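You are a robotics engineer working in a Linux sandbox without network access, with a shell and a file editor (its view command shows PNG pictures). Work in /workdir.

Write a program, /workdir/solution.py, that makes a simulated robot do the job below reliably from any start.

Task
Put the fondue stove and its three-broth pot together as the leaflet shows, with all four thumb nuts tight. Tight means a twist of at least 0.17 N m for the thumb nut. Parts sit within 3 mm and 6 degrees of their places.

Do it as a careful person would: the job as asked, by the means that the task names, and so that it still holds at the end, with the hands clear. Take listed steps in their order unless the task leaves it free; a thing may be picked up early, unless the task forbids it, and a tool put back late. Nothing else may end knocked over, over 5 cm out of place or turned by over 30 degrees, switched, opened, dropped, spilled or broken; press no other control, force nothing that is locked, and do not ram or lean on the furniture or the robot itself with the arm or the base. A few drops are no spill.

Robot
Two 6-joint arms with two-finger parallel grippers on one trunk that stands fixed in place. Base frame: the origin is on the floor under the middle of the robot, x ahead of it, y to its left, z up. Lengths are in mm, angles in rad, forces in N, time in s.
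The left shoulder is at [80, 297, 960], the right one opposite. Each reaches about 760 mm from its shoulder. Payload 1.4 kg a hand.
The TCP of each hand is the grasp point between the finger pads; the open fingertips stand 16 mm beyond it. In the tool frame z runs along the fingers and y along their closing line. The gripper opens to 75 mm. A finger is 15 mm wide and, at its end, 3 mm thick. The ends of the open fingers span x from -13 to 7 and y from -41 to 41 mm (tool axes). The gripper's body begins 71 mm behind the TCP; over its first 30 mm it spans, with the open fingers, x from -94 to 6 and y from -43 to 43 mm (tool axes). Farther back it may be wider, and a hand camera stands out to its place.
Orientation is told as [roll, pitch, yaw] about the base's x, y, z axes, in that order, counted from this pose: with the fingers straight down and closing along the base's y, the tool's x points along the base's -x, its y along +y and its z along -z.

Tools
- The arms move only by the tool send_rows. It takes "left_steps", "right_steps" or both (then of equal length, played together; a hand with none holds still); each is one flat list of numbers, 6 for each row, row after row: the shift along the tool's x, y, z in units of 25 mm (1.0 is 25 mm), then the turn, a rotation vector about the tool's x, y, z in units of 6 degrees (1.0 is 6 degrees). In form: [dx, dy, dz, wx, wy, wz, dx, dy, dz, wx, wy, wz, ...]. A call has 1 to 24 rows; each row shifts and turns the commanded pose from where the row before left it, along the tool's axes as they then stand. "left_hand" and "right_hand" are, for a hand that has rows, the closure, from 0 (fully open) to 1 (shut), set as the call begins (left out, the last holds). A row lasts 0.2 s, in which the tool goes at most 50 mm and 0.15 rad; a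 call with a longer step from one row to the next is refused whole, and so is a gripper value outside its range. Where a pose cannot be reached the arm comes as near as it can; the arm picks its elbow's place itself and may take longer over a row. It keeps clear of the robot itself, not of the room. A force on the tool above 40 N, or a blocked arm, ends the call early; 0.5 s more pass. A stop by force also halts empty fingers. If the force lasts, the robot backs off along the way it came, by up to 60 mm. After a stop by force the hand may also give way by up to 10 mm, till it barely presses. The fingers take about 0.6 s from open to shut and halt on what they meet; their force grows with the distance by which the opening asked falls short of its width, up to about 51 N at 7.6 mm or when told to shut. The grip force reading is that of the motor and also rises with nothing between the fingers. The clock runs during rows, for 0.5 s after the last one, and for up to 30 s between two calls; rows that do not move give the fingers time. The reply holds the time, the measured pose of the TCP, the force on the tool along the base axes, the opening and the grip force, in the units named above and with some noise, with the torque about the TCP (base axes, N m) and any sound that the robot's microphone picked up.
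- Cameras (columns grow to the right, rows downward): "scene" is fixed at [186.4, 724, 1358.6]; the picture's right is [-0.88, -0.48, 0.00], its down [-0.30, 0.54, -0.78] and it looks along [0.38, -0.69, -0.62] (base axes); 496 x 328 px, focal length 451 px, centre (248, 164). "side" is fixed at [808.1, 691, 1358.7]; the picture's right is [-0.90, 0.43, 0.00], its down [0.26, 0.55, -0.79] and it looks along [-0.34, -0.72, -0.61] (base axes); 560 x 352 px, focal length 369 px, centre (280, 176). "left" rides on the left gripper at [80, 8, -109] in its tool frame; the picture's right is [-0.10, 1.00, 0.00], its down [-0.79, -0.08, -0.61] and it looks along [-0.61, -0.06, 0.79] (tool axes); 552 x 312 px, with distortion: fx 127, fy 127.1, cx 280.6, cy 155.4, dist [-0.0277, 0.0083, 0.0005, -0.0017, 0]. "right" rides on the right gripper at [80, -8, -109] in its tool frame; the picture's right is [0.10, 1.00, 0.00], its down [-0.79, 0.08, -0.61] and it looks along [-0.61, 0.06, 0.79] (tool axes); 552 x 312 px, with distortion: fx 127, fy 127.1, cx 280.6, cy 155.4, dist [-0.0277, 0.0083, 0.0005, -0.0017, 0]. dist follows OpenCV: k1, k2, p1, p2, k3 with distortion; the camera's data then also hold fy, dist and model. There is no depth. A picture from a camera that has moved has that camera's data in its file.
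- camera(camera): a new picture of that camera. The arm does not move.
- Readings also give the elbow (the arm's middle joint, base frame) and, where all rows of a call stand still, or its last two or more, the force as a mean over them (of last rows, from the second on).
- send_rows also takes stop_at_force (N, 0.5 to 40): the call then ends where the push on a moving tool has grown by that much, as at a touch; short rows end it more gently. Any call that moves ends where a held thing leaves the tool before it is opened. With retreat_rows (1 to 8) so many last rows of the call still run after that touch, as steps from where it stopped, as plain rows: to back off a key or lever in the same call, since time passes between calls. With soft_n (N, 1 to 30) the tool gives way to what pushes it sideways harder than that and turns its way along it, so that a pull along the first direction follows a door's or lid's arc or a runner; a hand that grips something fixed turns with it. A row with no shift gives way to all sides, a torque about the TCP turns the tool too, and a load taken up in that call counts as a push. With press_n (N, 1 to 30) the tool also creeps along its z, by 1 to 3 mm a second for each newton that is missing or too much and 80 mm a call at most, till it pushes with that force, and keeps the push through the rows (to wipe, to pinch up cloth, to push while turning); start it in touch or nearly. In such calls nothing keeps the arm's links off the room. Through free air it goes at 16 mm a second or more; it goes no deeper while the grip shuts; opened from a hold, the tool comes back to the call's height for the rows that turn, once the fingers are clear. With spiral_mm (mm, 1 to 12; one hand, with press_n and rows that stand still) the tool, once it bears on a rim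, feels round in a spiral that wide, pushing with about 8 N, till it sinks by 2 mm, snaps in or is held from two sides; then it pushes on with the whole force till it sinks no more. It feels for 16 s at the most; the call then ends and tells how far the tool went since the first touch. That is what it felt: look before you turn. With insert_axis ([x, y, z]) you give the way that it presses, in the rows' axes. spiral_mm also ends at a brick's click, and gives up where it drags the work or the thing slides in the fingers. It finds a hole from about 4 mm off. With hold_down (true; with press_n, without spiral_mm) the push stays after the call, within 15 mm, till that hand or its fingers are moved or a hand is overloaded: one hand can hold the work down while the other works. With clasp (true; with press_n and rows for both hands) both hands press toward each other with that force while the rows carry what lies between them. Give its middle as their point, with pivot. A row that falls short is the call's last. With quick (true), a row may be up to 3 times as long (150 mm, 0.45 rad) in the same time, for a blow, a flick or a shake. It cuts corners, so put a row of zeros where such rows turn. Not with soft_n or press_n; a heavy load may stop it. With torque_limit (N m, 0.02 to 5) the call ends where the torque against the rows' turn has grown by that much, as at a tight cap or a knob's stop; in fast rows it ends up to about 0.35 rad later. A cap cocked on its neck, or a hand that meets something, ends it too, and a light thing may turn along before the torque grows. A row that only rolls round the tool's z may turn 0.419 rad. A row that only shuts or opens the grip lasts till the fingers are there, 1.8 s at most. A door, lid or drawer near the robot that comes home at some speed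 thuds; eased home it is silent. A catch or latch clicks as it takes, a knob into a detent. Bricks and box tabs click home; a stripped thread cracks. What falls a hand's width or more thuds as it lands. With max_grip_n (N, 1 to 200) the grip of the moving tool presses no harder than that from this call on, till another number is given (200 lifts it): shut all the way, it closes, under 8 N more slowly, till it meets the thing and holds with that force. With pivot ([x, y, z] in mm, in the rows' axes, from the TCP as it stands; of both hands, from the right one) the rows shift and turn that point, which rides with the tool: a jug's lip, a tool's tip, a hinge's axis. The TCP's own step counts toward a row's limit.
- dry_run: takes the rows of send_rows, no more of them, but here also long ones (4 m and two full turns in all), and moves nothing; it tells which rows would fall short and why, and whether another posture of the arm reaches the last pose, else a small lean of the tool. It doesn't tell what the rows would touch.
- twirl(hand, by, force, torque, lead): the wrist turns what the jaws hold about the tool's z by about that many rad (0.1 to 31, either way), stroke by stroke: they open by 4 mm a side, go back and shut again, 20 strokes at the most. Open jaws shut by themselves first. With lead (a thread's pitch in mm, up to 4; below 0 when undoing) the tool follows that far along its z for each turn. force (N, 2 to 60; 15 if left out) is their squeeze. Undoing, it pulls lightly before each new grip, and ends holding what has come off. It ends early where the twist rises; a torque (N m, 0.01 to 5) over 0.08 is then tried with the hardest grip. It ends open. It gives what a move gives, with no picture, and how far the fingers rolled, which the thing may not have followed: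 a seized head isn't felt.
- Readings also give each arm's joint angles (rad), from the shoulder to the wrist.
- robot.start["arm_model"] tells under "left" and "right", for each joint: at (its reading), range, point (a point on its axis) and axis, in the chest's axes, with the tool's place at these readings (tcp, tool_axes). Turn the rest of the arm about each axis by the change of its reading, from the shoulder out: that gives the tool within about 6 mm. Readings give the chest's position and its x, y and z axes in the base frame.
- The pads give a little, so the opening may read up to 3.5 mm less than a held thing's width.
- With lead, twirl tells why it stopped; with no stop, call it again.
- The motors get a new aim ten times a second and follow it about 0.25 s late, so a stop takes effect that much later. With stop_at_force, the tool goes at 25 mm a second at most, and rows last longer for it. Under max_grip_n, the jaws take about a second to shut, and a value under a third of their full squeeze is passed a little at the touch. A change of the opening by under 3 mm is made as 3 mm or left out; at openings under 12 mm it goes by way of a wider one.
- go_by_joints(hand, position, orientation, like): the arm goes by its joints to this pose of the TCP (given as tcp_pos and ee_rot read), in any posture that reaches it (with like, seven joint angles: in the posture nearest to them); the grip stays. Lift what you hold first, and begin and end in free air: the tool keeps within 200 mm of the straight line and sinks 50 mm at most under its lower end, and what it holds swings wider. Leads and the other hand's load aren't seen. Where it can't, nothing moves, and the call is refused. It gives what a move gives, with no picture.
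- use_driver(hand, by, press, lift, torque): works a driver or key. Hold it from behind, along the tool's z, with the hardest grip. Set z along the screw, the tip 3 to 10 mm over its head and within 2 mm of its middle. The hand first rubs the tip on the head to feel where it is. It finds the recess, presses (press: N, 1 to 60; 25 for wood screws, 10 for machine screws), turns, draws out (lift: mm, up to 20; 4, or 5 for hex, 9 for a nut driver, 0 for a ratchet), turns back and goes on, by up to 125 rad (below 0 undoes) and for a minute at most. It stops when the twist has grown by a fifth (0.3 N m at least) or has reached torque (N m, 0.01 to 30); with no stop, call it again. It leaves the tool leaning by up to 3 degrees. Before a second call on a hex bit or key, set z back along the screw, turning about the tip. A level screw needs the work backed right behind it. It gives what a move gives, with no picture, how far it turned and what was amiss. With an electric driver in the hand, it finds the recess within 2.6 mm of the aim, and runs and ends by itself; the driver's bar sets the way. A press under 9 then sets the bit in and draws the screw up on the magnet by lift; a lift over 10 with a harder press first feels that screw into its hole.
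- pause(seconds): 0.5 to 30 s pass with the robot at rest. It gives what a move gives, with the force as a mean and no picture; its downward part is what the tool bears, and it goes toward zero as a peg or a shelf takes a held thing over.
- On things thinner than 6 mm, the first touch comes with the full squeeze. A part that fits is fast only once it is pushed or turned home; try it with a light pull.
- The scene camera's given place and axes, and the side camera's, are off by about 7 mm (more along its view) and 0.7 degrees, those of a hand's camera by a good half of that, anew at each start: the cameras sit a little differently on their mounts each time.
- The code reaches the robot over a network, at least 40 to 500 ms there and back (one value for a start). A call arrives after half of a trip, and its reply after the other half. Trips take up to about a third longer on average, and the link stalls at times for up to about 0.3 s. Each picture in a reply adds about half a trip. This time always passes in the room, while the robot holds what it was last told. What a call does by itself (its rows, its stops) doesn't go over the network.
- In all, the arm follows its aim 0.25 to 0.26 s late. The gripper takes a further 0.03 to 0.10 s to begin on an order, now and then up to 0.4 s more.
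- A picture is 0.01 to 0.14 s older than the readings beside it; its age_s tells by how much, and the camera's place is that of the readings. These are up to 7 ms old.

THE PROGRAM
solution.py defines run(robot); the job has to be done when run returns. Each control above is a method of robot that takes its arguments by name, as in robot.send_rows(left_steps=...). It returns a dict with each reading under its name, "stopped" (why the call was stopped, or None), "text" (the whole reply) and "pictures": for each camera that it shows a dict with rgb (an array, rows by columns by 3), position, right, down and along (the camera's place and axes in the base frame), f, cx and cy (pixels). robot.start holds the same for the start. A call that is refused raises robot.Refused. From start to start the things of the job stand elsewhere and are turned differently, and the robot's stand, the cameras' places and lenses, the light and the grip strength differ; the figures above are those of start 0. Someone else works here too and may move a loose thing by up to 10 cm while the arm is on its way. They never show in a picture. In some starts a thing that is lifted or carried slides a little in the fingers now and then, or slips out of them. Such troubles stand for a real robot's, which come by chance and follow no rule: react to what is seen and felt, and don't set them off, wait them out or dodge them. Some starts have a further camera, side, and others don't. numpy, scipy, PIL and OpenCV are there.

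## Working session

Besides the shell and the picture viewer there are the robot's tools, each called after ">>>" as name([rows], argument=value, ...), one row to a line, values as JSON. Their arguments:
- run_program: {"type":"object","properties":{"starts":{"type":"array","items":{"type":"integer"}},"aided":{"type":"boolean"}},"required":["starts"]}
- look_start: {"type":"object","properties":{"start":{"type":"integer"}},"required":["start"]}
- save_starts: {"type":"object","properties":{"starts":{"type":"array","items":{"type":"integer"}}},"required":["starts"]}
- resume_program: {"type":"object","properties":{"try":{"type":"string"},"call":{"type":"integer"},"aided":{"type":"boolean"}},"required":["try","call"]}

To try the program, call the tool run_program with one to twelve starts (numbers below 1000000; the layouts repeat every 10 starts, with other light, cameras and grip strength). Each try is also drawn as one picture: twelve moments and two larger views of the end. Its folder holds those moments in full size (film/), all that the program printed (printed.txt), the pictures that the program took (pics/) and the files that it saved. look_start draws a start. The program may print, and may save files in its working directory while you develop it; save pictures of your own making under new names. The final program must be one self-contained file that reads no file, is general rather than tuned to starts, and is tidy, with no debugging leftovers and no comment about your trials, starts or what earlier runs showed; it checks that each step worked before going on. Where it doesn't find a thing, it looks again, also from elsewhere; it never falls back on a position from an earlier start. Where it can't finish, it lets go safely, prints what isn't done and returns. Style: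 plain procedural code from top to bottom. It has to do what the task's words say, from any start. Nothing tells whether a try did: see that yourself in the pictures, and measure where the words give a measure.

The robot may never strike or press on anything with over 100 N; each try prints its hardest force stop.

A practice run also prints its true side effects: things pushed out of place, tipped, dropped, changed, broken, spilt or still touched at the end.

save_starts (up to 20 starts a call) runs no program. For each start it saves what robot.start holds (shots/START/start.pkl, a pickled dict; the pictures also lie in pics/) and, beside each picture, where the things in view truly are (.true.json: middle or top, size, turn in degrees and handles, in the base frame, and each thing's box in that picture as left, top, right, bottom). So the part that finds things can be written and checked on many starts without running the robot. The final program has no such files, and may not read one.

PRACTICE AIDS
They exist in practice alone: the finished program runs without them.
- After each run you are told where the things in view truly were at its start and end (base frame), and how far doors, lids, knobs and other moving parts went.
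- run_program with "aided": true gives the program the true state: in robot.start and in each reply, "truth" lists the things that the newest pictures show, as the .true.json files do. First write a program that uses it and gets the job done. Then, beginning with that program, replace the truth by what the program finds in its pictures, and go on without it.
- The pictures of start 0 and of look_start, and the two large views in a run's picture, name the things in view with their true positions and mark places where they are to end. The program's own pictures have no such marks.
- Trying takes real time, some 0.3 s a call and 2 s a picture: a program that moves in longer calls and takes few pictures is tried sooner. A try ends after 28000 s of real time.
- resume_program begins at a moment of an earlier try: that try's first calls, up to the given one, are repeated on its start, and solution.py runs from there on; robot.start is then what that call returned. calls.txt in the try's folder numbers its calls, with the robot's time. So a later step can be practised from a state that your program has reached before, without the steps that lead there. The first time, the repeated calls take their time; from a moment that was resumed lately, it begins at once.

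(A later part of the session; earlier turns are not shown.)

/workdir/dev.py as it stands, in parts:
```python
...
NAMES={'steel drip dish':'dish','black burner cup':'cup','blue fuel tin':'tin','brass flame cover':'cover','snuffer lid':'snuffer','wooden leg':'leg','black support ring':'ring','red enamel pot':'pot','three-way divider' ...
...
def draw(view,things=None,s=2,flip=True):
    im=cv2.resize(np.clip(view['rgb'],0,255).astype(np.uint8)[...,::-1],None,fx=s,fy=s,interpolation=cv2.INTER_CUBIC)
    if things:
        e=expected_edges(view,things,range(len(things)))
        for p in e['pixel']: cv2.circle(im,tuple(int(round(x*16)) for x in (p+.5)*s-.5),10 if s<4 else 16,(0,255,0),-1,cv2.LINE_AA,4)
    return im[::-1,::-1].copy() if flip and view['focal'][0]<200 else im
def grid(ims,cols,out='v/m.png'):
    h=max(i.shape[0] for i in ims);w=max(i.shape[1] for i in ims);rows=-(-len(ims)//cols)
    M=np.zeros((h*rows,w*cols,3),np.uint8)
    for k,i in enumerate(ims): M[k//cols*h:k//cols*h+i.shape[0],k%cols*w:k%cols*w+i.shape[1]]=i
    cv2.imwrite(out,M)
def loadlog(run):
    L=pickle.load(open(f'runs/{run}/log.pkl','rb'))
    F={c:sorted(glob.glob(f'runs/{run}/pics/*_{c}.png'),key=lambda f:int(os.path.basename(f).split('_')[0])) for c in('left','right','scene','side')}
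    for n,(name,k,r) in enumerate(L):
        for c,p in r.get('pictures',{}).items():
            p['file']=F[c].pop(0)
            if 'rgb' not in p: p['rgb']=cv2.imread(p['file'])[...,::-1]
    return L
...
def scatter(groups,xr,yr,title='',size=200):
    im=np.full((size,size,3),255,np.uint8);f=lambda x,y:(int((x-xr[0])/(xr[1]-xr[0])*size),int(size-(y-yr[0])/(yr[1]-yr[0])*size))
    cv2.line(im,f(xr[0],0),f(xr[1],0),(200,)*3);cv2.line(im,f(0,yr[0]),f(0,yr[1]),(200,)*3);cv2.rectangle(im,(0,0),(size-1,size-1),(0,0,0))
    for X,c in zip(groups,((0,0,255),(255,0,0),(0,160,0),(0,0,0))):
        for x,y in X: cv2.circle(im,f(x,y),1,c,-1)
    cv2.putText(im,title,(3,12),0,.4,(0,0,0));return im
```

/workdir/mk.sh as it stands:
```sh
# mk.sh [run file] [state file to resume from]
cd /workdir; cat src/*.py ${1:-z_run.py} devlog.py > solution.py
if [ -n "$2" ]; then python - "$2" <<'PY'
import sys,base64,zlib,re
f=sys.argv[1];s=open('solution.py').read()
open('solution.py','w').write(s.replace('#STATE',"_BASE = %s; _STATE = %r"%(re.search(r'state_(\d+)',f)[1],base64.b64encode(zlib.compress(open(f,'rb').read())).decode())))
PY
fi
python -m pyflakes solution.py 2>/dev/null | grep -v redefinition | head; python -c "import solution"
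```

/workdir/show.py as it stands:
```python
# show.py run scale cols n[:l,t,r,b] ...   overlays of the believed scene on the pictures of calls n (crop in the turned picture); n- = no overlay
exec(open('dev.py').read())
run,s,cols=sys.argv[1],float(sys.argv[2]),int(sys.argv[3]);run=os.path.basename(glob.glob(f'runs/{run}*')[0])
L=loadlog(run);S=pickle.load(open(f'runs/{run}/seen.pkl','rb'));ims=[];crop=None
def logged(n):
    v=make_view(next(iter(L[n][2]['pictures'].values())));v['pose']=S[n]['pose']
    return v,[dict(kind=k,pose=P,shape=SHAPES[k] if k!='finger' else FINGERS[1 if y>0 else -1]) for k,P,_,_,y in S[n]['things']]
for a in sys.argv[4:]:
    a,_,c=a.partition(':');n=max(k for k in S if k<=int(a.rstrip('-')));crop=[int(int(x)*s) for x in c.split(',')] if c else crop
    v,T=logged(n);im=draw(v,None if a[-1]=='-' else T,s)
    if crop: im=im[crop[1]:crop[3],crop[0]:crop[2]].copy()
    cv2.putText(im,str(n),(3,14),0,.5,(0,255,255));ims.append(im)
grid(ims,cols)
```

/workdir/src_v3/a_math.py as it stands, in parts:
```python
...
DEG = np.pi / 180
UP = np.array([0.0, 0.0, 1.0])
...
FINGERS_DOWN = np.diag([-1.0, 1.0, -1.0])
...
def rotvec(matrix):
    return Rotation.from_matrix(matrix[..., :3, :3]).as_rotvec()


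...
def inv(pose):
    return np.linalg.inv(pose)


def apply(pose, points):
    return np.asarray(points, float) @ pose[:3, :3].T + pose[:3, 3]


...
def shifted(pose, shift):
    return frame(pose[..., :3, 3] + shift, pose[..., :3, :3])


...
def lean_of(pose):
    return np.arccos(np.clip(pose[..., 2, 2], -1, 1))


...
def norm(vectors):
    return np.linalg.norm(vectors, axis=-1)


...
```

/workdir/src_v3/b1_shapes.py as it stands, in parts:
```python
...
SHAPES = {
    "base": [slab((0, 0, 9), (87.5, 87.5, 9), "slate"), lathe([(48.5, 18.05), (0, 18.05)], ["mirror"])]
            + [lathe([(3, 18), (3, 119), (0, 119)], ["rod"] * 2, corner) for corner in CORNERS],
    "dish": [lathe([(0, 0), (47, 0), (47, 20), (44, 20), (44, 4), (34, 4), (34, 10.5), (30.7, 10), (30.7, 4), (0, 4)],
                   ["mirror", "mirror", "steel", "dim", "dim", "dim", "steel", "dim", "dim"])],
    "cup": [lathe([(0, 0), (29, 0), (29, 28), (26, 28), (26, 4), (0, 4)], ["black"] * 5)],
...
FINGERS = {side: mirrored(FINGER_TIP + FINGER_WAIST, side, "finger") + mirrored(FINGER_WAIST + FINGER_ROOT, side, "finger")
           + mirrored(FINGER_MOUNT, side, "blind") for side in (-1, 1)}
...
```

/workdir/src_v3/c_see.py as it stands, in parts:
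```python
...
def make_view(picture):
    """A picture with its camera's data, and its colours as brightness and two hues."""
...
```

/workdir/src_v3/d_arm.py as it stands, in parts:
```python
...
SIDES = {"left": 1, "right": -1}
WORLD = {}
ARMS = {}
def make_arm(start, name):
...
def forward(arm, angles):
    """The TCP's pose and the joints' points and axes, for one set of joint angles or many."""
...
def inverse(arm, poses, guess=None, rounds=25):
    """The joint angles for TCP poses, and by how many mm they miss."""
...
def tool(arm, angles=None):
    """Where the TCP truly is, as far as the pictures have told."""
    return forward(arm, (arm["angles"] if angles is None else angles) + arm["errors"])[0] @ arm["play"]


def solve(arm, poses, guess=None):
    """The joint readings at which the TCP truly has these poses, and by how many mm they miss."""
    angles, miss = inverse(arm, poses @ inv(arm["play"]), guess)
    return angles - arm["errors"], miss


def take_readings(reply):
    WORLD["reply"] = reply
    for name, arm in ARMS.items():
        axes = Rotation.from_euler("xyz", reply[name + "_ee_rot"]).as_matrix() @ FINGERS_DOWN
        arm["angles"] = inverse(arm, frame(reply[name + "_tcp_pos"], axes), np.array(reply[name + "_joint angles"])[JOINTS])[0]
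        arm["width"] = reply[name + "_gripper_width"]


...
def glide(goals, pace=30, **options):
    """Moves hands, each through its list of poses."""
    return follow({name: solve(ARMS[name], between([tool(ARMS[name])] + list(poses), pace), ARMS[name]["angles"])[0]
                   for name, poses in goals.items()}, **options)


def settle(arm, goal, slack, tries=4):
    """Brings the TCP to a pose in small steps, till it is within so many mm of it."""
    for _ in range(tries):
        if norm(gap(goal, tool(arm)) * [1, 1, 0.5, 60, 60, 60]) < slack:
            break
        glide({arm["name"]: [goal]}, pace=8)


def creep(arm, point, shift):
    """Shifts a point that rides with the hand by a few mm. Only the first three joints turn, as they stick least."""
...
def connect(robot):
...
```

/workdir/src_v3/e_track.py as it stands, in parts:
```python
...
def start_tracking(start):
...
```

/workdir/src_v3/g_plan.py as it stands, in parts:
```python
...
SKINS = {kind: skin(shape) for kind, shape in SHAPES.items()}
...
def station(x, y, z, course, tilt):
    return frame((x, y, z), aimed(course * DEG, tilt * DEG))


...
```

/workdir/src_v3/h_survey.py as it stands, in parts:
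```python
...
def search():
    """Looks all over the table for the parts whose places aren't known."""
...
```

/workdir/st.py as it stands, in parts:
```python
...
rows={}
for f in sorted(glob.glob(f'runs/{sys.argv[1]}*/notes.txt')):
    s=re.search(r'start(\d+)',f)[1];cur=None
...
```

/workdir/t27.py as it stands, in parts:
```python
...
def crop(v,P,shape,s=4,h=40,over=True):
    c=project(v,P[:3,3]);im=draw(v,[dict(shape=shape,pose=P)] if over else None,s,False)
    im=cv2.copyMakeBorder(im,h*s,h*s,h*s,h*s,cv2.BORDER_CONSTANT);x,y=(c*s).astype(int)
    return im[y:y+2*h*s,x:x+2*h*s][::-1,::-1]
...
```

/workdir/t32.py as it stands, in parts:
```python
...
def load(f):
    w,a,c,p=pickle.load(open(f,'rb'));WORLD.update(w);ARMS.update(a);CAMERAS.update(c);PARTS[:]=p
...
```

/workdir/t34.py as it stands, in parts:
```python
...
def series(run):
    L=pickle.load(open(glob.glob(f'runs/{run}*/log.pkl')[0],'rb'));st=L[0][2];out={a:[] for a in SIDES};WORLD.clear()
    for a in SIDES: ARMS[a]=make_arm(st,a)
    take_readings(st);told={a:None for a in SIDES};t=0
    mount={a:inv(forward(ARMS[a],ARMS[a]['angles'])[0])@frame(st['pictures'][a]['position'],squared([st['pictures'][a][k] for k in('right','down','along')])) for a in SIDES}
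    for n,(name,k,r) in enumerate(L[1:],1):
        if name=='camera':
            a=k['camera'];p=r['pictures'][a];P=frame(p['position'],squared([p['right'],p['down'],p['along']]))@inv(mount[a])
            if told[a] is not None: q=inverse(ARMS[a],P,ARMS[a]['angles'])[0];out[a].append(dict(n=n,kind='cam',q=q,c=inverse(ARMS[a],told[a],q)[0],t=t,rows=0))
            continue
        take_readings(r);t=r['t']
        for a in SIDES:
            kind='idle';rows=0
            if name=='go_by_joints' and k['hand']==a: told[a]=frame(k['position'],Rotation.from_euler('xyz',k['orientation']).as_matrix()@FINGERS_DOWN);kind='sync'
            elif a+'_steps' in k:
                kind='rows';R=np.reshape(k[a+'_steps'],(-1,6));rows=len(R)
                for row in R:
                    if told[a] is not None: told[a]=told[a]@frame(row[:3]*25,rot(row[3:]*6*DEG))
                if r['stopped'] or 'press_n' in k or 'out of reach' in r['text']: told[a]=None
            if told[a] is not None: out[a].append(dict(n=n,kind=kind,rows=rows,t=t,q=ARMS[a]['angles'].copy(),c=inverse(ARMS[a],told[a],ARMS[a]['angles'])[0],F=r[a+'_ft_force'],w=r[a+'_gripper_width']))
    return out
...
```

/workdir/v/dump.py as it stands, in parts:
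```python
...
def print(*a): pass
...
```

View /workdir/v/m.png

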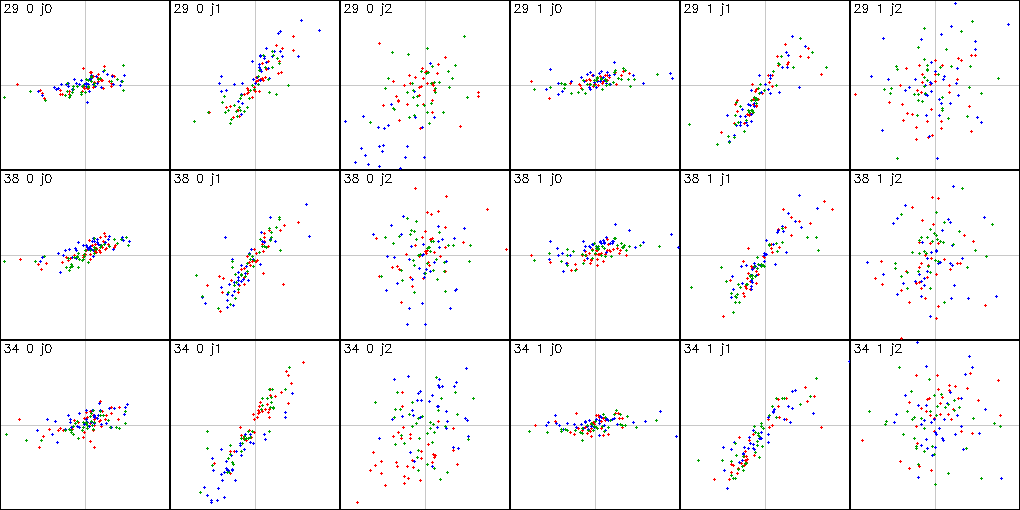

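```bash
cd /workdir; export OMP_NUM_THREADS=1; cat > t35.py <<'E'
exec(open('dev.py').read())
DD=[pickle.load(open(f'runs/018_start{s}/id.pkl','rb')) for s in (29,38,34)]
st=pickle.load(open('runs/018_start29/log.pkl','rb'))[0][2];arm=make_arm(st,'right')
for m in ('r1','r6','j'):
    X=[]
    for D in DD:
        for pp,p,d in zip(D,D[1:],D[2:]):
            if d['method']==m==p['method']==pp['method'] and d['k']==pp['k']:
                l=lambda e,last=False:(e['c']-(e['q2'] if last and e['q2'] is not None else e['q']))/DEG
                size=norm((forward(arm,d['c'])[0]-forward(arm,p['c'])[0])[:3,3])
                X.append([size,l(d)[2],l(p,1)[2],(d['c']-p['c'])[2]/DEG,(d['c']-p['c'])[1]/DEG,(p['c']-pp['c'])[2]/DEG,l(d)[1]-l(p,1)[1],l(d)[0]-l(p,1)[0]])
    X=np.array(X)
    for lo,hi in((0,2),(2,4),(4,7),(7,30)):
        Y=X[(X[:,0]>lo)&(X[:,0]<=hi)];A=np.c_[Y[:,2:5],np.sign(Y[:,3]),np.sign(Y[:,5]),np.ones(len(Y))];w=np.linalg.lstsq(A,Y[:,1],rcond=None)[0]
        print(m,lo,hi,len(Y),'dlag sd %.2f'%np.std(Y[:,1]-Y[:,2]),'fit',w,'res %.2f'%np.std(Y[:,1]-A@w),'j0 dlag %.2f'%np.std(Y[:,7]))
D=DD[0]
for d,p in list(zip(D[1:],D))[107:143]: print(d['method'],'%.1f'%d['t'],((d['c']-p['c'])/DEG)[:3],(d['c']-d['q'])/DEG,'' if d['q2'] is None else ((d['q2']-d['q'])/DEG)[:4])
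E
python t35.py
```

```text
r1 0 2 25 dlag sd 0.21 fit [ 0.75  0.44 -0.43 -0.12 -0.02 -0.02] res 0.16 j0 dlag 0.06
r1 2 4 41 dlag sd 0.32 fit [ 0.45  0.03 -0.58  0.07  0.06 -0.05] res 0.23 j0 dlag 0.08
r1 4 7 66 dlag sd 0.41 fit [ 0.2  -0.08 -0.25  0.09 -0.05 -0.09] res 0.29 j0 dlag 0.09
r1 7 30 72 dlag sd 0.40 fit [ 0.49  0.1  -0.09 -0.04  0.03  0.02] res 0.35 j0 dlag 0.09
r6 0 2 30 dlag sd 0.29 fit [ 0.69  0.3  -0.46 -0.09 -0.02 -0.06] res 0.23 j0 dlag 0.06
r6 2 4 30 dlag sd 0.31 fit [ 0.93 -0.8  -0.84 -0.01  0.04 -0.01] res 0.20 j0 dlag 0.09
r6 4 7 68 dlag sd 0.43 fit [ 0.64 -0.32 -0.33  0.09 -0.02 -0.04] res 0.38 j0 dlag 0.11
r6 7 30 73 dlag sd 0.44 fit [ 0.55 -0.08 -0.12 -0.02  0.04 -0.03] res 0.37 j0 dlag 0.10
j 0 2 21 dlag sd 0.17 fit [ 0.5   0.4   0.06 -0.02 -0.07 -0.  ] res 0.11 j0 dlag 0.07
j 2 4 46 dlag sd 0.35 fit [ 0.09  0.04 -0.32  0.01 -0.04 -0.01] res 0.20 j0 dlag 0.07
j 4 7 47 dlag sd 0.45 fit [-0.12  0.05 -0.37 -0.07 -0.03 -0.08] res 0.27 j0 dlag 0.11
j 7 30 90 dlag sd 0.42 fit [-0.07  0.03 -0.05  0.04 -0.03  0.02] res 0.28 j0 dlag 0.14
r1 199.1 [-4.7  15.42 -6.82] [ 0.14 -0.31  0.07  0.25  0.14 -0.02] 
r1 200.2 [0.36 0.16 0.27] [ 0.   -0.17 -0.    0.21 -0.   -0.06] 
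r1 201.3 [-1.08 -0.04 -0.29] [-0.16 -0.24  0.12  0.12 -0.01 -0.06] 
r1 202.4 [ 0.43 -0.48  0.42] [ 0.04 -0.45  0.31  0.15  0.19  0.02] 
r1 203.6 [-0.04  0.25 -0.29] [ 0.01 -0.25  0.12  0.15  0.2   0.03] 
r1 206.9 [-1.5   0.34  0.02] [ 0.04  0.11 -0.51  0.22  0.12  0.04] [-0.01 -0.03  0.08 -0.05]
r1 208.0 [-0.39  0.68 -1.27] [-0.01  0.34 -0.11  0.09  0.06  0.03] 
r1 209.2 [ 0.23  0.68 -0.43] [ 0.05  0.43 -0.34  0.2   0.06  0.02] 
r1 210.3 [0.58 0.06 0.49] [ 0.11  0.48 -0.42  0.14  0.08  0.  ] 
r1 211.4 [ 0.03 -0.68  0.31] [ 0.1  -0.06  0.    0.17  0.04 -0.01] 
r1 212.5 [-0.31 -0.26 -0.37] [ 0.05 -0.35  0.23  0.22  0.05  0.02] 
r1 215.9 [ 0.61 -0.34  0.57] [ 0.16 -0.23 -0.25  0.25  0.08  0.02] [-0.   -0.01 -0.03  0.04]
r1 217.1 [ 0.13 -0.01  0.06] [ 0.05 -0.07 -0.62  0.28  0.07  0.01] 
r1 218.2 [ 0.29  0.17 -0.12] [ 0.09  0.02 -0.42  0.04  0.1   0.03] 
r1 219.3 [ 0.11 -0.09  0.1 ] [ 0.05 -0.1  -0.09  0.13  0.03 -0.02] 
r1 220.5 [ 0.51 -0.18  0.72] [ 0.07 -0.23  0.28  0.15  0.17 -0.01] 
r1 221.6 [-0.09 -0.08 -0.73] [ 0.06  0.01 -0.64  0.14  0.18  0.  ] 
r1 224.9 [-0.18 -0.34 -0.42] [ 0.   -0.33 -0.2   0.2   0.08 -0.04] [-0.01 -0.02 -0.03  0.05]
r1 226.1 [-0.59 -0.34  1.03] [ 0.02 -0.18 -0.55  0.28  0.02 -0.03] 
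r1 227.5 [ 0.16  0.36 -0.22] [ 0.01 -0.01 -0.23  0.28  0.1   0.05] 
r1 228.6 [0.   0.55 0.76] [ 0.01  0.24  0.06  0.19  0.07 -0.01] 
r1 229.8 [-0.13  0.05 -0.51] [ 0.06  0.33 -0.5   0.43  0.17  0.04] 
r1 230.9 [-0.1  -0.01 -0.13] [-0.02  0.23 -0.34  0.29  0.08  0.02] 
r1 234.3 [0.09 1.11 1.29] [-0.    0.12  0.35  0.09  0.04  0.  ] [ 0.02  0.06  0.07 -0.13]
r1 235.4 [0.08 0.98 0.06] [ 0.05  0.32 -0.09  0.16  0.11  0.03] 
r1 236.6 [ 0.21 -0.59 -0.72] [ 0.11 -0.18 -0.01  0.2   0.11 -0.05] 
r1 237.7 [-0.23 -0.31  0.03] [ 0.05 -0.45  0.29  0.07  0.14 -0.01] 
r1 238.8 [ 0.   -0.56 -0.29] [ 0.05 -0.55  0.04  0.2   0.13  0.  ] 
r1 240.1 [ 0.25 -0.1  -0.12] [ 0.11 -0.31 -0.29  0.18  0.03 -0.08] 
r1 243.3 [-0.17 -0.17 -0.12] [ 0.11 -0.45 -0.07  0.2   0.11  0.  ] [ 0.   -0.01 -0.06  0.01]
r1 244.5 [0.38 0.07 0.86] [ 0.15 -0.36  0.35  0.11  0.08 -0.05] 
r1 245.9 [ 0.66  0.91 -0.53] [ 0.13  0.27 -0.43  0.24  0.19 -0.01] 
r1 247.1 [-0.46 -0.56 -0.24] [-0.04 -0.34  0.19  0.11  0.08 -0.03] 
r1 248.2 [ 0.02 -0.07 -0.49] [ 0.01 -0.34  0.02  0.01  0.09 -0.01] 
r1 249.3 [ 0.25 -1.9   0.14] [ 0.11 -0.54  0.23  0.07  0.15  0.01] 
r1 252.6 [-0.48  0.71 -0.29] [ 0.01  0.11 -0.6   0.15  0.14 -0.02] [-0.01 -0.    0.03 -0.03]
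```

```bash
cd /workdir; export OMP_NUM_THREADS=1; cat > t35.py <<'E'
exec(open('dev.py').read())
DD=[pickle.load(open(f'runs/018_start{s}/id.pkl','rb')) for s in (29,38,34)]
st=pickle.load(open('runs/018_start29/log.pkl','rb'))[0][2];arm=make_arm(st,'right');ims=[]
for m in ('r1','r6','j'):
    X=[]
    for D in DD:
        for p,d in zip(D,D[1:]):
            if d['method']==m==p['method'] and d['k']==p['k']:
                qp=p['q'] if p['q2'] is None else p['q2']
                X.append(np.r_[(d['c']-d['q'])[:4],(p['c']-qp)[:4],(d['c']-p['c'])[:3],(d['q']-qp)[:4]]/DEG)
    X=np.array(X);le,ls,pe,ps,cs,ce,qs,qe=X[:,2],X[:,1],X[:,6],X[:,5],X[:,9],X[:,10],X[:,12],X[:,13]
    for nm,A in dict(pe=[pe],pe_ls_ps=[pe,ls,ps],pe_cs=[pe,np.clip(cs,-.4,.4),np.sign(cs),np.clip(ce,-.4,.4)],all=[pe,ls,ps,np.clip(cs,-.4,.4),np.clip(ce,-.4,.4),np.clip(qs,-.2,.2)]).items():
        A=np.column_stack(A+[np.ones(len(X))]);w=np.linalg.lstsq(A,le,rcond=None)[0];print(m,nm,w,'res %.2f of %.2f'%(np.std(le-A@w),np.std(le)))
    ims+=[scatter([np.c_[ls-ps,le-pe]],(-1.2,1.2),(-1.2,1.2),m+' dls dle',250),scatter([np.c_[cs,le-pe]],(-1.2,1.2),(-1.2,1.2),m+' cs dle',250),scatter([np.c_[ce,qe]],(-1.2,1.2),(-1.2,1.2),m+' ce qe',250),scatter([np.c_[cs,qs]],(-1.2,1.2),(-1.2,1.2),m+' cs qs',250)]
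grid(ims,4)
print(arm['axes'],arm['points'])
E
python t35.py
```

```text
r1 pe [ 0.44 -0.03] res 0.31 of 0.35
r1 pe_ls_ps [ 0.42 -0.68  0.35 -0.05] res 0.26 of 0.35
r1 pe_cs [ 0.45 -0.34  0.03  0.16 -0.02] res 0.30 of 0.35
r1 all [ 0.46 -1.2   0.43  0.16  0.3   1.43 -0.06] res 0.19 of 0.35
r6 pe [ 0.68 -0.05] res 0.37 of 0.49
r6 pe_ls_ps [ 0.61 -0.76  0.47 -0.08] res 0.29 of 0.49
r6 pe_cs [ 0.68 -0.11 -0.06 -0.2  -0.06] res 0.36 of 0.49
r6 all [ 0.56 -1.03  0.36 -0.12  0.08  1.86 -0.1 ] res 0.20 of 0.49
j pe [-0.02  0.  ] res 0.28 of 0.28
j pe_ls_ps [ 0.05 -0.53  0.22 -0.04] res 0.23 of 0.28
j pe_cs [ 0.01 -0.3   0.    0.13 -0.01] res 0.26 of 0.28
j all [ 0.34 -0.97  0.25 -0.    0.25  1.51 -0.05] res 0.17 of 0.28
[[ 0.    0.    1.  ]
 [-0.51  0.86  0.  ]
 [-0.51  0.86  0.  ]
 [-0.51  0.86  0.  ]
 [-0.86 -0.51 -0.01]
 [ 0.    0.01 -1.  ]] [[  59.94 -299.91  919.  ]
 [  77.14 -289.62  959.9 ]
 [ 138.25 -253.13 1214.1 ]
 [ 353.68 -124.67 1240.7 ]
 [ 388.08 -104.18 1166.9 ]
 [ 354.28 -124.17 1131.4 ]]
```

View /workdir/v/m.png

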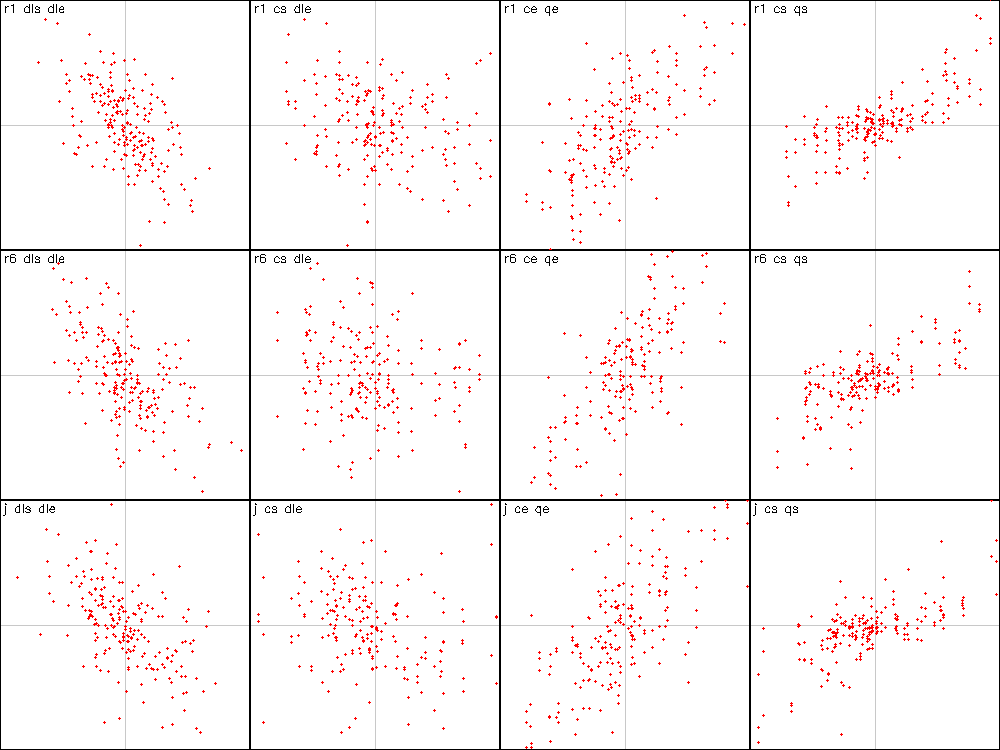

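```bash
cd /workdir
cat > x3.py <<'E'
def start_afresh(arm):
    name, angles = arm["name"], arm["angles"]
    pose = forward(arm, angles + arm["lag"][0])[0]
    e = Rotation.from_matrix(pose[:3, :3] @ FINGERS_DOWN.T).as_euler("xyz"); r0 = WORLD["reply"]
    take_readings(WORLD["robot"].go_by_joints(hand=name, position=[float(x) for x in pose[:3, 3]], orientation=[float(x) for x in e], like=r0[name + "_joint angles"]))
    arm.update(told=pose, aim=angles, way=np.zeros(6))

def creep2(arm, point, shift, rest):
    _, points, axes = forward(arm, arm["angles"] + arm["errors"])
    slopes = np.cross(axes[:3], point - points[:3]); W = np.diag([1, 1, 0.1])
    step = np.linalg.solve(slopes @ W @ slopes.T + 100 * np.eye(3), slopes @ W @ shift)
    if step[1] < 0:
        slopes[1] = 0
        step = np.linalg.solve(slopes @ W @ slopes.T + 100 * np.eye(3), slopes @ W @ shift)
    gain = step @ slopes
    step[1] += (1 - arm["way"][1]) * arm["lag"][1, 1]; arm["way"][1] = 1
    P = forward(arm, inverse(arm, arm["told"], arm["angles"])[0] + np.r_[step, 0, 0, 0])[0]
    s = inv(arm["told"]) @ P; arm["told"] = P
    take_readings(WORLD["robot"].send_rows(right_steps=[float(x) for x in np.r_[s[:3, 3] / 25, rotvec(s) / (6 * DEG)]] + [0.0] * 6 * rest))
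    return gain

def run(robot):
    connect(robot); start_tracking(robot.start)
    arm = ARMS["right"]; name = "right"; out = []; foot = lambda: tool(arm)[:3, 3]
    arm["lag"][1, :3] = np.array([0.06, 0.35, 0.08]) * DEG; arm["lag_cov"][:, 1, 1] *= 0.1
    for k, P in enumerate((station(490, -120, 900, 20, 20), station(660, -120, 890, 15, 50))):
        glide({name: [shifted(P, UP * 20)]}); place = P[:3, 3]
        for rep in range(6):
            for method in ("old", "1.0", "1.8"):
                glide({name: [shifted(P, UP * 20)]}); T = []
                if method == "old":
                    settle(arm, shifted(P, UP * 6), 1.3, 3); n0 = len(_LOG)
                    for _ in range(6):
                        if norm((place + 3 * UP - foot()) * [1, 1, 0.4]) < 0.6: break
                        creep(arm, foot(), place + 3 * UP - foot()); T.append(np.r_[foot() - place, 0, 0, 0])
                    while foot()[2] > place[2] - 3 and len(T) < 25:
                        sh = np.r_[(place - foot())[:2] * (foot()[2] > place[2] + 0.5), -1.8]; creep(arm, foot(), sh); T.append(np.r_[foot() - place, sh])
                else:
                    pace = float(method); settle(arm, shifted(P, UP * 9), 2.5, 2); T.append(np.r_[foot() - place, 0, 0, 0])
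                    while foot()[2] > place[2] - 3 and len(T) < 25:
                        aside, height = (place - foot())[:2], foot()[2] - place[2]
                        sh = np.r_[0.7 * aside, -np.clip(height + pace - 4 * max(0, norm(aside) - 0.5), 0, pace if height < 5 else 2)] if height > 0 else np.r_[0, 0, -pace]
                        g = creep2(arm, foot(), sh, 1); T.append(np.r_[foot() - place, g])
                out.append(dict(k=k, method=method, T=np.array(T)))
    _pickle.dump(out, open("id.pkl", "wb")); print(arm["lag"] / DEG)
E
bash mk.sh x3.py
```

```text
(no output)
```

>>> run_program(starts=[29,38], aided=true)

```text
start 29: the program ran to its end; ended at 450 s after 388 calls; force stops 0; side effects: none; picture: runs/019_start29/film.png
truly, at the start (base frame, mm): steel drip dish middle [515.0, 261.0, 750.0], turned -164.0 degrees; black burner cup middle [307.0, -159.0, 754.0], turned -10.0 degrees; blue fuel tin middle [342.0, -75.0, 759.0], turned -82.0 degrees; brass flame cover middle [293.0, 15.0, 749.0], turned 154.0 degrees; snuffer lid middle [338.0, 107.0, 751.0], turned -111.0 degrees; wooden leg middle [345.0, 232.0, 780.0], turned -97.0 degrees; wooden leg middle [656.0, 265.0, 780.0], turned -107.0 degrees; wooden leg middle [678.0, 219.0, 780.0], turned -113.0 degrees; wooden leg middle [280.0, 321.0, 780.0], turned 148.0 degrees; black support ring middle [536.0, 98.0, 745.0], turned -97.0 degrees; red enamel pot middle [612.0, -405.0, 785.0], turned -85.0 degrees; three-way divider middle [355.0, -451.0, 788.0], turned -107.0 degrees; splash guard middle [337.0, -289.0, 751.0], turned -88.0 degrees; thumb nut middle [403.0, 133.0, 746.0], turned -153.0 degrees; thumb nut middle [338.0, 299.0, 746.0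], turned 158.0 degrees; thumb nut middle [400.0, 41.0, 746.0], turned 27.0 degrees
truly, at the end (base frame, mm): steel drip dish middle [515.0, 261.0, 750.0], turned -164.0 degrees; black burner cup middle [307.0, -159.0, 754.0], turned -10.0 degrees; blue fuel tin middle [342.0, -75.0, 759.0], turned -82.0 degrees; brass flame cover middle [293.0, 15.0, 749.0], turned 154.0 degrees; snuffer lid middle [338.0, 107.0, 751.0], turned -111.0 degrees; wooden leg middle [345.0, 232.0, 780.0], turned -97.0 degrees; wooden leg middle [656.0, 265.0, 780.0], turned -107.0 degrees; wooden leg middle [678.0, 219.0, 780.0], turned -113.0 degrees; wooden leg middle [280.0, 321.0, 780.0], turned 148.0 degrees; black support ring middle [536.0, 98.0, 745.0], turned -97.0 degrees; red enamel pot middle [612.0, -405.0, 785.0], turned -85.0 degrees; three-way divider middle [355.0, -451.0, 788.0], turned -107.0 degrees; splash guard middle [337.0, -289.0, 751.0], turned -88.0 degrees; thumb nut middle [403.0, 133.0, 746.0], turned -153.0 degrees; thumb nut middle [338.0, 299.0, 746.0], turned 158.0 degrees; thumb nut middle [400.0, 41.0, 746.0], turned 27.0 degrees
[[ 0.1  0.1 -0.4  0.2 -0.  -0.2]
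 [ 0.   0.3  0.1  0.8  0.2  0.5]]
DEV calls 389 pics 0 real 203 cpu 2

start 38: the program ran to its end; ended at 379 s after 381 calls; force stops 0; side effects: none; picture: runs/019_start38/film.png
truly, at the start (base frame, mm): steel drip dish middle [787.0, 295.0, 750.0], turned 12.0 degrees; black burner cup middle [428.0, -116.0, 754.0], turned 69.0 degrees; blue fuel tin middle [437.0, -22.0, 759.0], turned 110.0 degrees; brass flame cover middle [431.0, 62.0, 749.0], turned -90.0 degrees; snuffer lid middle [483.0, 282.0, 751.0], turned -47.0 degrees; wooden leg middle [555.0, 271.0, 780.0], turned -43.0 degrees; wooden leg middle [416.0, 304.0, 780.0], turned -163.0 degrees; wooden leg middle [664.0, 292.0, 780.0], turned -82.0 degrees; wooden leg middle [417.0, 189.0, 780.0], turned 123.0 degrees; black support ring middle [708.0, 136.0, 745.0], turned 178.0 degrees; red enamel pot middle [705.0, -261.0, 785.0], turned -89.0 degrees; three-way divider middle [500.0, -401.0, 788.0], turned -62.0 degrees; splash guard middle [471.0, -245.0, 751.0], turned -90.0 degrees; thumb nut middle [512.0, 109.0, 746.0], turned -42.0 degrees; thumb nut middle [606.0, 299.0, 746.0], turned 69.0 degrees; thumb nut middle [411.0, 122.0, 746.0], turned 95.0 degrees
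truly, at the end (base frame, mm): steel drip dish middle [787.0, 295.0, 750.0], turned 12.0 degrees; black burner cup middle [428.0, -116.0, 754.0], turned 69.0 degrees; blue fuel tin middle [437.0, -22.0, 759.0], turned 110.0 degrees; brass flame cover middle [431.0, 62.0, 749.0], turned -90.0 degrees; snuffer lid middle [483.0, 282.0, 751.0], turned -47.0 degrees; wooden leg middle [555.0, 271.0, 780.0], turned -43.0 degrees; wooden leg middle [416.0, 304.0, 780.0], turned -163.0 degrees; wooden leg middle [664.0, 292.0, 780.0], turned -82.0 degrees; wooden leg middle [417.0, 189.0, 780.0], turned 123.0 degrees; black support ring middle [708.0, 136.0, 745.0], turned 178.0 degrees; red enamel pot middle [705.0, -261.0, 785.0], turned -89.0 degrees; three-way divider middle [500.0, -401.0, 788.0], turned -62.0 degrees; splash guard middle [471.0, -245.0, 751.0], turned -90.0 degrees; thumb nut middle [512.0, 109.0, 746.0], turned -42.0 degrees; thumb nut middle [606.0, 299.0, 746.0], turned 69.0 degrees; thumb nut middle [411.0, 122.0, 746.0], turned 95.0 degrees
[[ 0.  -0.2  0.2 -0.2 -0.1  0. ]
 [ 0.   0.4  0.1  0.7  0.1  0.5]]
DEV calls 382 pics 0 real 173 cpu 2
```

```bash
cd /workdir; export OMP_NUM_THREADS=1; cat > t36.py <<'E'
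exec(open('dev.py').read())
D=sum((pickle.load(open(f,'rb')) for f in sorted(glob.glob(f'runs/{sys.argv[1]}*/id.pkl'))),[])
for m in sorted({d['method'] for d in D}):
  for k in (0,1):
    E=[];N=[];R=[];O=[]
    for d in D:
        if d['method']==m and d['k']==k:
            T=d['T'];i=np.argmax(T[:,2]<0) if (T[:,2]<0).any() else len(T)-1;a,b=T[max(i-1,0)],T[i];w=np.clip(a[2]/max(a[2]-b[2],1e-6),0,1);E.append(norm((a+(b-a)*w)[:2]));N.append(len(T))
            r=(np.diff(T[:,:3],axis=0)-T[1:,3:])[np.abs(T[1:,3:]).sum(1)>0];R+=list(r[1:]);o=0;mx=0
            for x in r[:,2]: o=.75*o+x;mx=max(mx,o)
            O.append(mx)
    print(m,k,'entry err',np.sort(E).round(1),'calls %.1f'%np.mean(N),'step noise',np.std(R,0),'owed',np.sort(O)[-3:].round(1))
for d in [d for d in D if d['method']==sys.argv[2]][int(sys.argv[3])::6][:2]: print(d['T'].round(1))
E
python t36.py 019 1.0 2
```

```text
1.0 0 entry err [0.2 0.5 0.5 0.6 0.8 0.9 1.  1.  1.  1.2 1.3 2.8] calls 10.9 step noise [1.04 0.59 0.81] owed [1.2 1.5 1.7]
1.0 1 entry err [0.3 0.4 0.4 0.5 0.5 0.6 0.6 0.7 0.8 0.9 1.  1. ] calls 11.7 step noise [0.83 0.55 1.03] owed [2.1 2.2 2.3]
1.8 0 entry err [0.2 0.2 0.3 0.5 0.6 0.7 0.7 0.7 1.  1.  1.2 1.5] calls 8.2 step noise [0.83 0.57 0.81] owed [0.9 1.3 1.4]
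1.8 1 entry err [0.  0.1 0.2 0.3 0.4 0.4 0.5 0.6 0.7 1.6 2.  2.2] calls 8.0 step noise [0.95 0.4  1.16] owed [1.9 2.6 2.7]
old 0 entry err [0.1 0.2 0.4 0.5 0.6 0.7 0.7 0.9 1.  1.5 1.5 1.8] calls 8.3 step noise [1.18 0.72 1.09] owed [1.6 1.7 2.4]
old 1 entry err [0.2 0.2 0.4 0.5 0.5 0.7 0.8 1.  1.1 1.7 1.8 2.1] calls 7.6 step noise [0.68 0.54 0.91] owed [1.7 2.  3.3]
[[-1.4 -0.4  8.3  0.   0.   0. ]
 [ 0.3 -0.6  6.1  1.   0.3 -2. ]
 [-0.  -0.1  4.5 -0.2  0.4 -2. ]
 [ 1.3  0.4  2.3 -0.   0.1 -1. ]
 [ 0.1  0.4  1.2 -0.8 -0.2 -0.9]
 [ 0.2  0.   1.  -0.1 -0.3 -1. ]
 [-0.8 -0.5 -0.2 -0.1 -0.  -1. ]
 [-0.8 -0.3 -1.1 -0.  -0.  -1. ]
 [-0.9 -0.2 -1.6 -0.  -0.  -1. ]
 [-1.   0.1 -3.3 -0.  -0.  -1. ]]
[[-0.6  0.3  9.7  0.   0.   0. ]
 [ 0.3 -0.4  7.4  0.4 -0.2 -2. ]
 [ 0.4 -0.5  5.7 -0.2  0.3 -2. ]
 [ 0.4  0.1  2.5 -0.3  0.3 -2. ]
 [ 0.6 -0.5  2.5 -0.3 -0.1 -1. ]
 [-1.2 -0.6 -0.9 -0.4  0.4 -1. ]
 [-1.1 -0.7 -0.9 -0.  -0.  -1. ]
 [-1.   0.1 -1.6 -0.  -0.  -1. ]
 [-0.9  0.2 -2.1 -0.  -0.  -1. ]
 [-0.8 -0.6 -4.3 -0.  -0.  -1. ]]
```

```bash
cd /workdir; export OMP_NUM_THREADS=1
cat > t36.py <<'E'
exec(open('dev.py').read())
import re
for s in range(30,40):
    F=sorted(glob.glob(f'runs/015_start{s}/state_*.pkl'),key=lambda f:int(re.search(r'state_(\d+)',f)[1]));A=[pickle.load(open(f,'rb'))[1] for f in F[1:]]
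    if A: print(s,*[np.median([a[n]['lag'][1] for a in A],0)/DEG for n in SIDES])
E
python t36.py
```

```text
30 [0.12 0.45 0.3  0.54 0.57 0.64] [0.04 0.29 0.3  0.72 0.54 0.42]
31 [0.04 0.28 0.15 0.46 0.55 0.38] [0.04 0.27 0.34 0.74 0.36 0.36]
33 [0.13 0.27 0.18 0.85 0.43 0.42] [0.1  0.08 0.24 0.52 0.46 0.53]
34 [0.09 0.3  0.17 0.56 0.35 0.48] [0.07 0.31 0.15 0.63 0.39 0.61]
35 [0.03 0.22 0.3  0.86 0.26 0.33] [0.06 0.31 0.18 0.65 0.44 0.51]
36 [0.04 0.35 0.34 0.75 0.47 0.55] [0.04 0.25 0.11 0.68 0.47 0.58]
37 [0.05 0.37 0.13 0.71 0.44 0.42] [0.04 0.33 0.18 0.8  0.44 0.26]
38 [0.06 0.3  0.22 0.76 0.44 0.45] [0.15 0.41 0.19 0.54 0.35 0.61]
39 [0.04 0.37 0.19 0.74 0.31 0.49] [0.09 0.38 0.11 0.55 0.58 0.67]
```

```bash
cd /workdir; export OMP_NUM_THREADS=1; cat > t37.py <<'E'
# t37.py run kind a b [ref]: estimate minus truth of a part (relative to ref part) in an aided run
exec(open('dev.py').read())
run=os.path.basename(glob.glob(f'runs/{sys.argv[1]}*')[0]);kind=sys.argv[2];ref=sys.argv[5] if len(sys.argv)>5 else None
L=pickle.load(open(f'runs/{run}/log.pkl','rb'));S=pickle.load(open(f'runs/{run}/seen.pkl','rb'))
def mid(k,P): K=SKINS[k];return apply(P,(K.min(0)+K.max(0))/2)
def diff(n,kind):
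    T=[t for t in L[n][2].get('truth',[]) if NAMES.get(t['name'])==kind];E=[t for t in S[n]['things'] if t[0]==kind]
    if T and E: return min(((mid(kind,e[1])-t['centre'],e,t) for e in E for t in T),key=lambda x:norm(x[1][1][:3,3]-S[n]['tool'][:3,3])+norm(x[0])*3)
for n in sorted(S):
    if int(sys.argv[3])<=n<=int(sys.argv[4]):
        d=diff(n,kind);r=ref and diff(n,ref)
        if d: print(n,'%.2f/%.0f'%d[1][2:4],'err',(d[0]-(r[0] if r else 0)).round(1),'lean %.0f true %s'%(lean_of(d[1][1])/DEG,d[2].get('tilt')),'true',np.round(d[2]['centre'],1))
E
python t37.py 017_start29 cup 50 125 dish; python t37.py 017_start26 cup 80 113 dish; python show.py 017_start29 3 3 62:190,110,350,250 66 70 84 87 99
```

```text
54 0.97/68 err [ 1.2  4.3 -0.3] lean 0 true 0 true [ 307. -159.  754.]
58 0.91/74 err [ 0.4  4.3 -0.3] lean 0 true 0 true [ 307. -159.  754.]
62 0.92/56 err [-0.7  4.5 -0.3] lean 0 true 0 true [ 308. -159.  754.]
64 0.99/58 err [-0.8  3.8  0.6] lean 2 true 1 true [ 309. -158.  787.]
66 0.88/40 err [2.  1.5 0.2] lean 0 true 1 true [503. -99. 795.]
70 0.80/38 err [ 2.   1.5 -0.7] lean 1 true 2 true [ 503. -100.  785.]
84 0.97/43 err [-4.3 -2.2  3.9] lean 5 true 1 true [ 502. -102.  773.]
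87 0.99/35 err [-2.5 -1.   2.8] lean 7 true 3 true [ 503. -100.  771.]
91 0.70/39 err [-1.6  0.2  4. ] lean 5 true 5 true [505. -99. 781.]
99 0.59/52 err [-12.4  -6.7   5.3] lean 8 true 3 true [509. -97. 777.]
102 0.60/35 err [-3.6 -3.2  2.7] lean 5 true 5 true [ 501. -103.  773.]
105 0.55/38 err [-3.2 -2.3  2.1] lean 1 true 2 true [ 505. -100.  780.]
121 0.91/24 err [-3.  -0.8  2.6] lean 2 true 1 true [ 503. -100.  770.]
124 0.92/29 err [-3.7 -0.6  2.2] lean 4 true 2 true [502. -99. 772.]
84 0.93/68 err [ 0.   0.7 -0.3] lean 0 true 0 true [ 347. -124.  754.]
86 0.93/75 err [-0.2  1.  -0.2] lean 0 true 0 true [ 347. -124.  754.]
89 0.99/61 err [-0.1  0.5 -0.3] lean 0 true 0 true [ 347. -124.  754.]
91 0.99/61 err [-0.5  1.1  0.7] lean 1 true 0 true [ 346. -124.  787.]
93 0.84/32 err [0.9 3.  0.6] lean 1 true 1 true [501. -46. 793.]
95 0.80/33 err [0.5 2.8 0.9] lean 0 true 2 true [500. -52. 779.]
105 0.78/30 err [ 0.9  3.6 -0.1] lean 1 true 3 true [505. -51. 781.]
108 0.86/23 err [ 0.8  1.4 -0.9] lean 2 true 3 true [503. -52. 772.]
113 0.15/34 err [ 0.3  5.3 -4.4] lean 6 true 0 true [501. -52. 770.]
```

View /workdir/v/m.png

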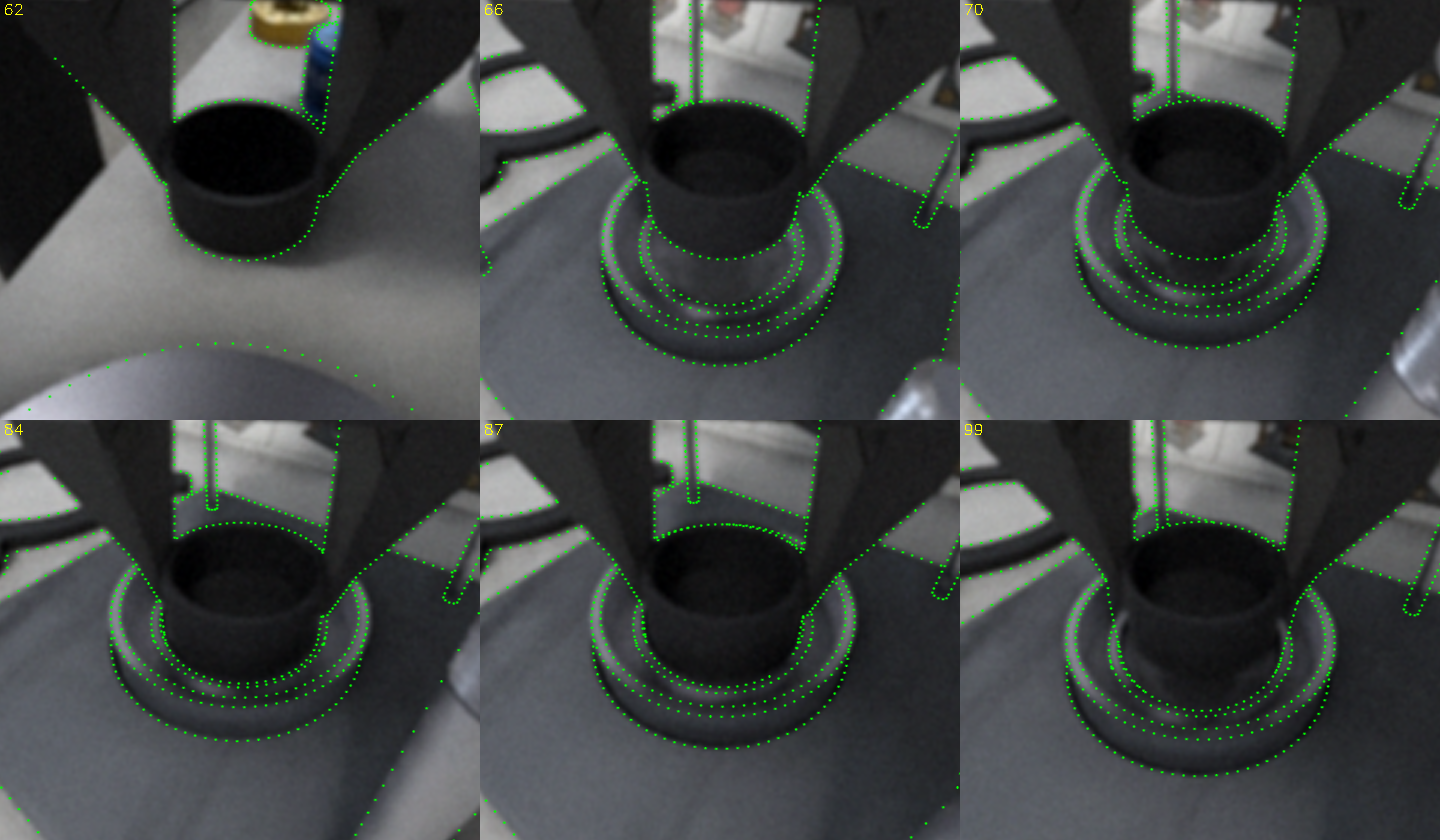

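```bash
cd /workdir; export OMP_NUM_THREADS=1
cat > t38.py <<'E'
# t38.py run kind word scale l,t,r,b [-]: for each start the first picture noted with word for kind
exec(open('dev.py').read())
run,kind,word,s=sys.argv[1],sys.argv[2],sys.argv[3],float(sys.argv[4]);crop=[int(int(x)*s) for x in sys.argv[5].split(',')];ims=[]
for d in sorted(glob.glob(f'runs/{run}*')):
    N=[int(w[0]) for w in map(str.split,open(d+'/notes.txt')) if len(w)>2 and w[1]==word and w[2]==kind]
    if not N: continue
    L=pickle.load(open(d+'/log.pkl','rb'));S=pickle.load(open(d+'/seen.pkl','rb'));n=max(k for k in S if k<=N[0]);c=L[n][1]['camera']
    F=sorted(glob.glob(f'{d}/pics/*_{c}.png'),key=lambda f:int(os.path.basename(f).split('_')[0]));p=L[n][2]['pictures'][c];p['rgb']=cv2.imread(F[sum(c in r.get('pictures',{}) for _,_,r in L[:n])])[...,::-1]
    v=make_view(p);v['pose']=S[n]['pose'];T=[dict(kind=k,pose=P,shape=SHAPES[k] if k!='finger' else FINGERS[1 if y>0 else -1]) for k,P,_,_,y in S[n]['things']]
    im=draw(v,None if len(sys.argv)>6 else T,s)[crop[1]:crop[3],crop[0]:crop[2]].copy();cv2.putText(im,d[-2:]+'@'+str(n),(3,14),0,.5,(0,255,255));ims.append(im)
grid(ims,int(1500//ims[0].shape[1]))
E
python t38.py 015 cup probe 2.2 205,115,335,235 -
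```

```text
(no output)
```

View /workdir/v/m.png

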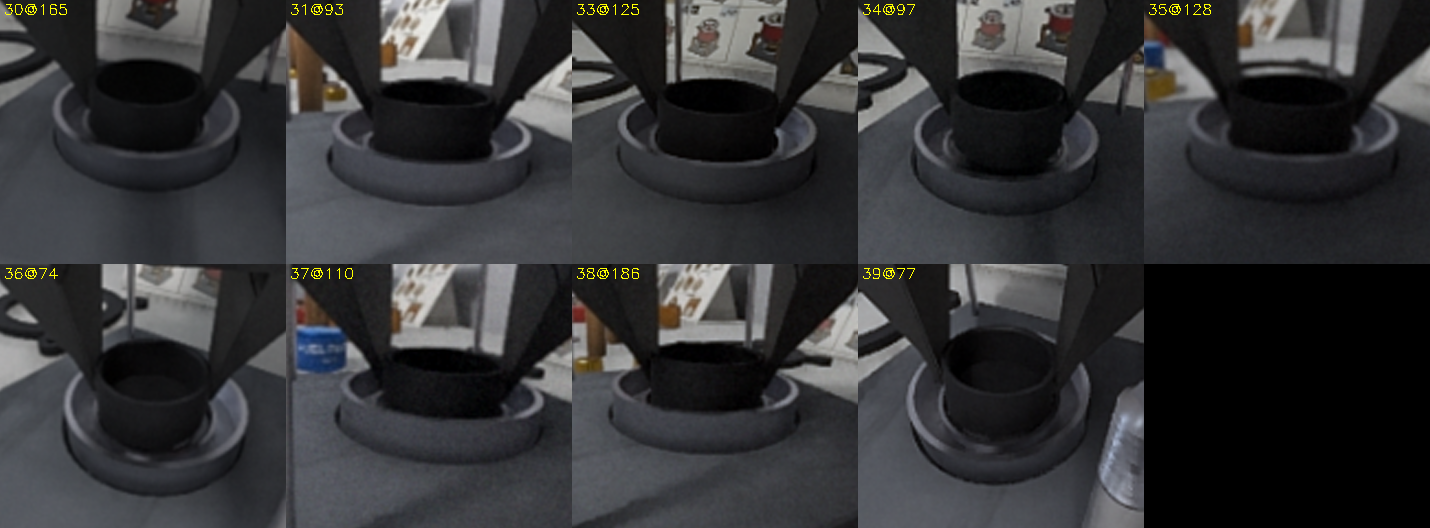

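```bash
cd /workdir; export OMP_NUM_THREADS=1; python t38.py 015 divider hover 1.7 130,90,410,312; cp v/m.png v/m1.png; python t38.py 015 divider probe 1.7 130,90,410,312; cp v/m.png v/m2.png
```

```text
(no output)
```

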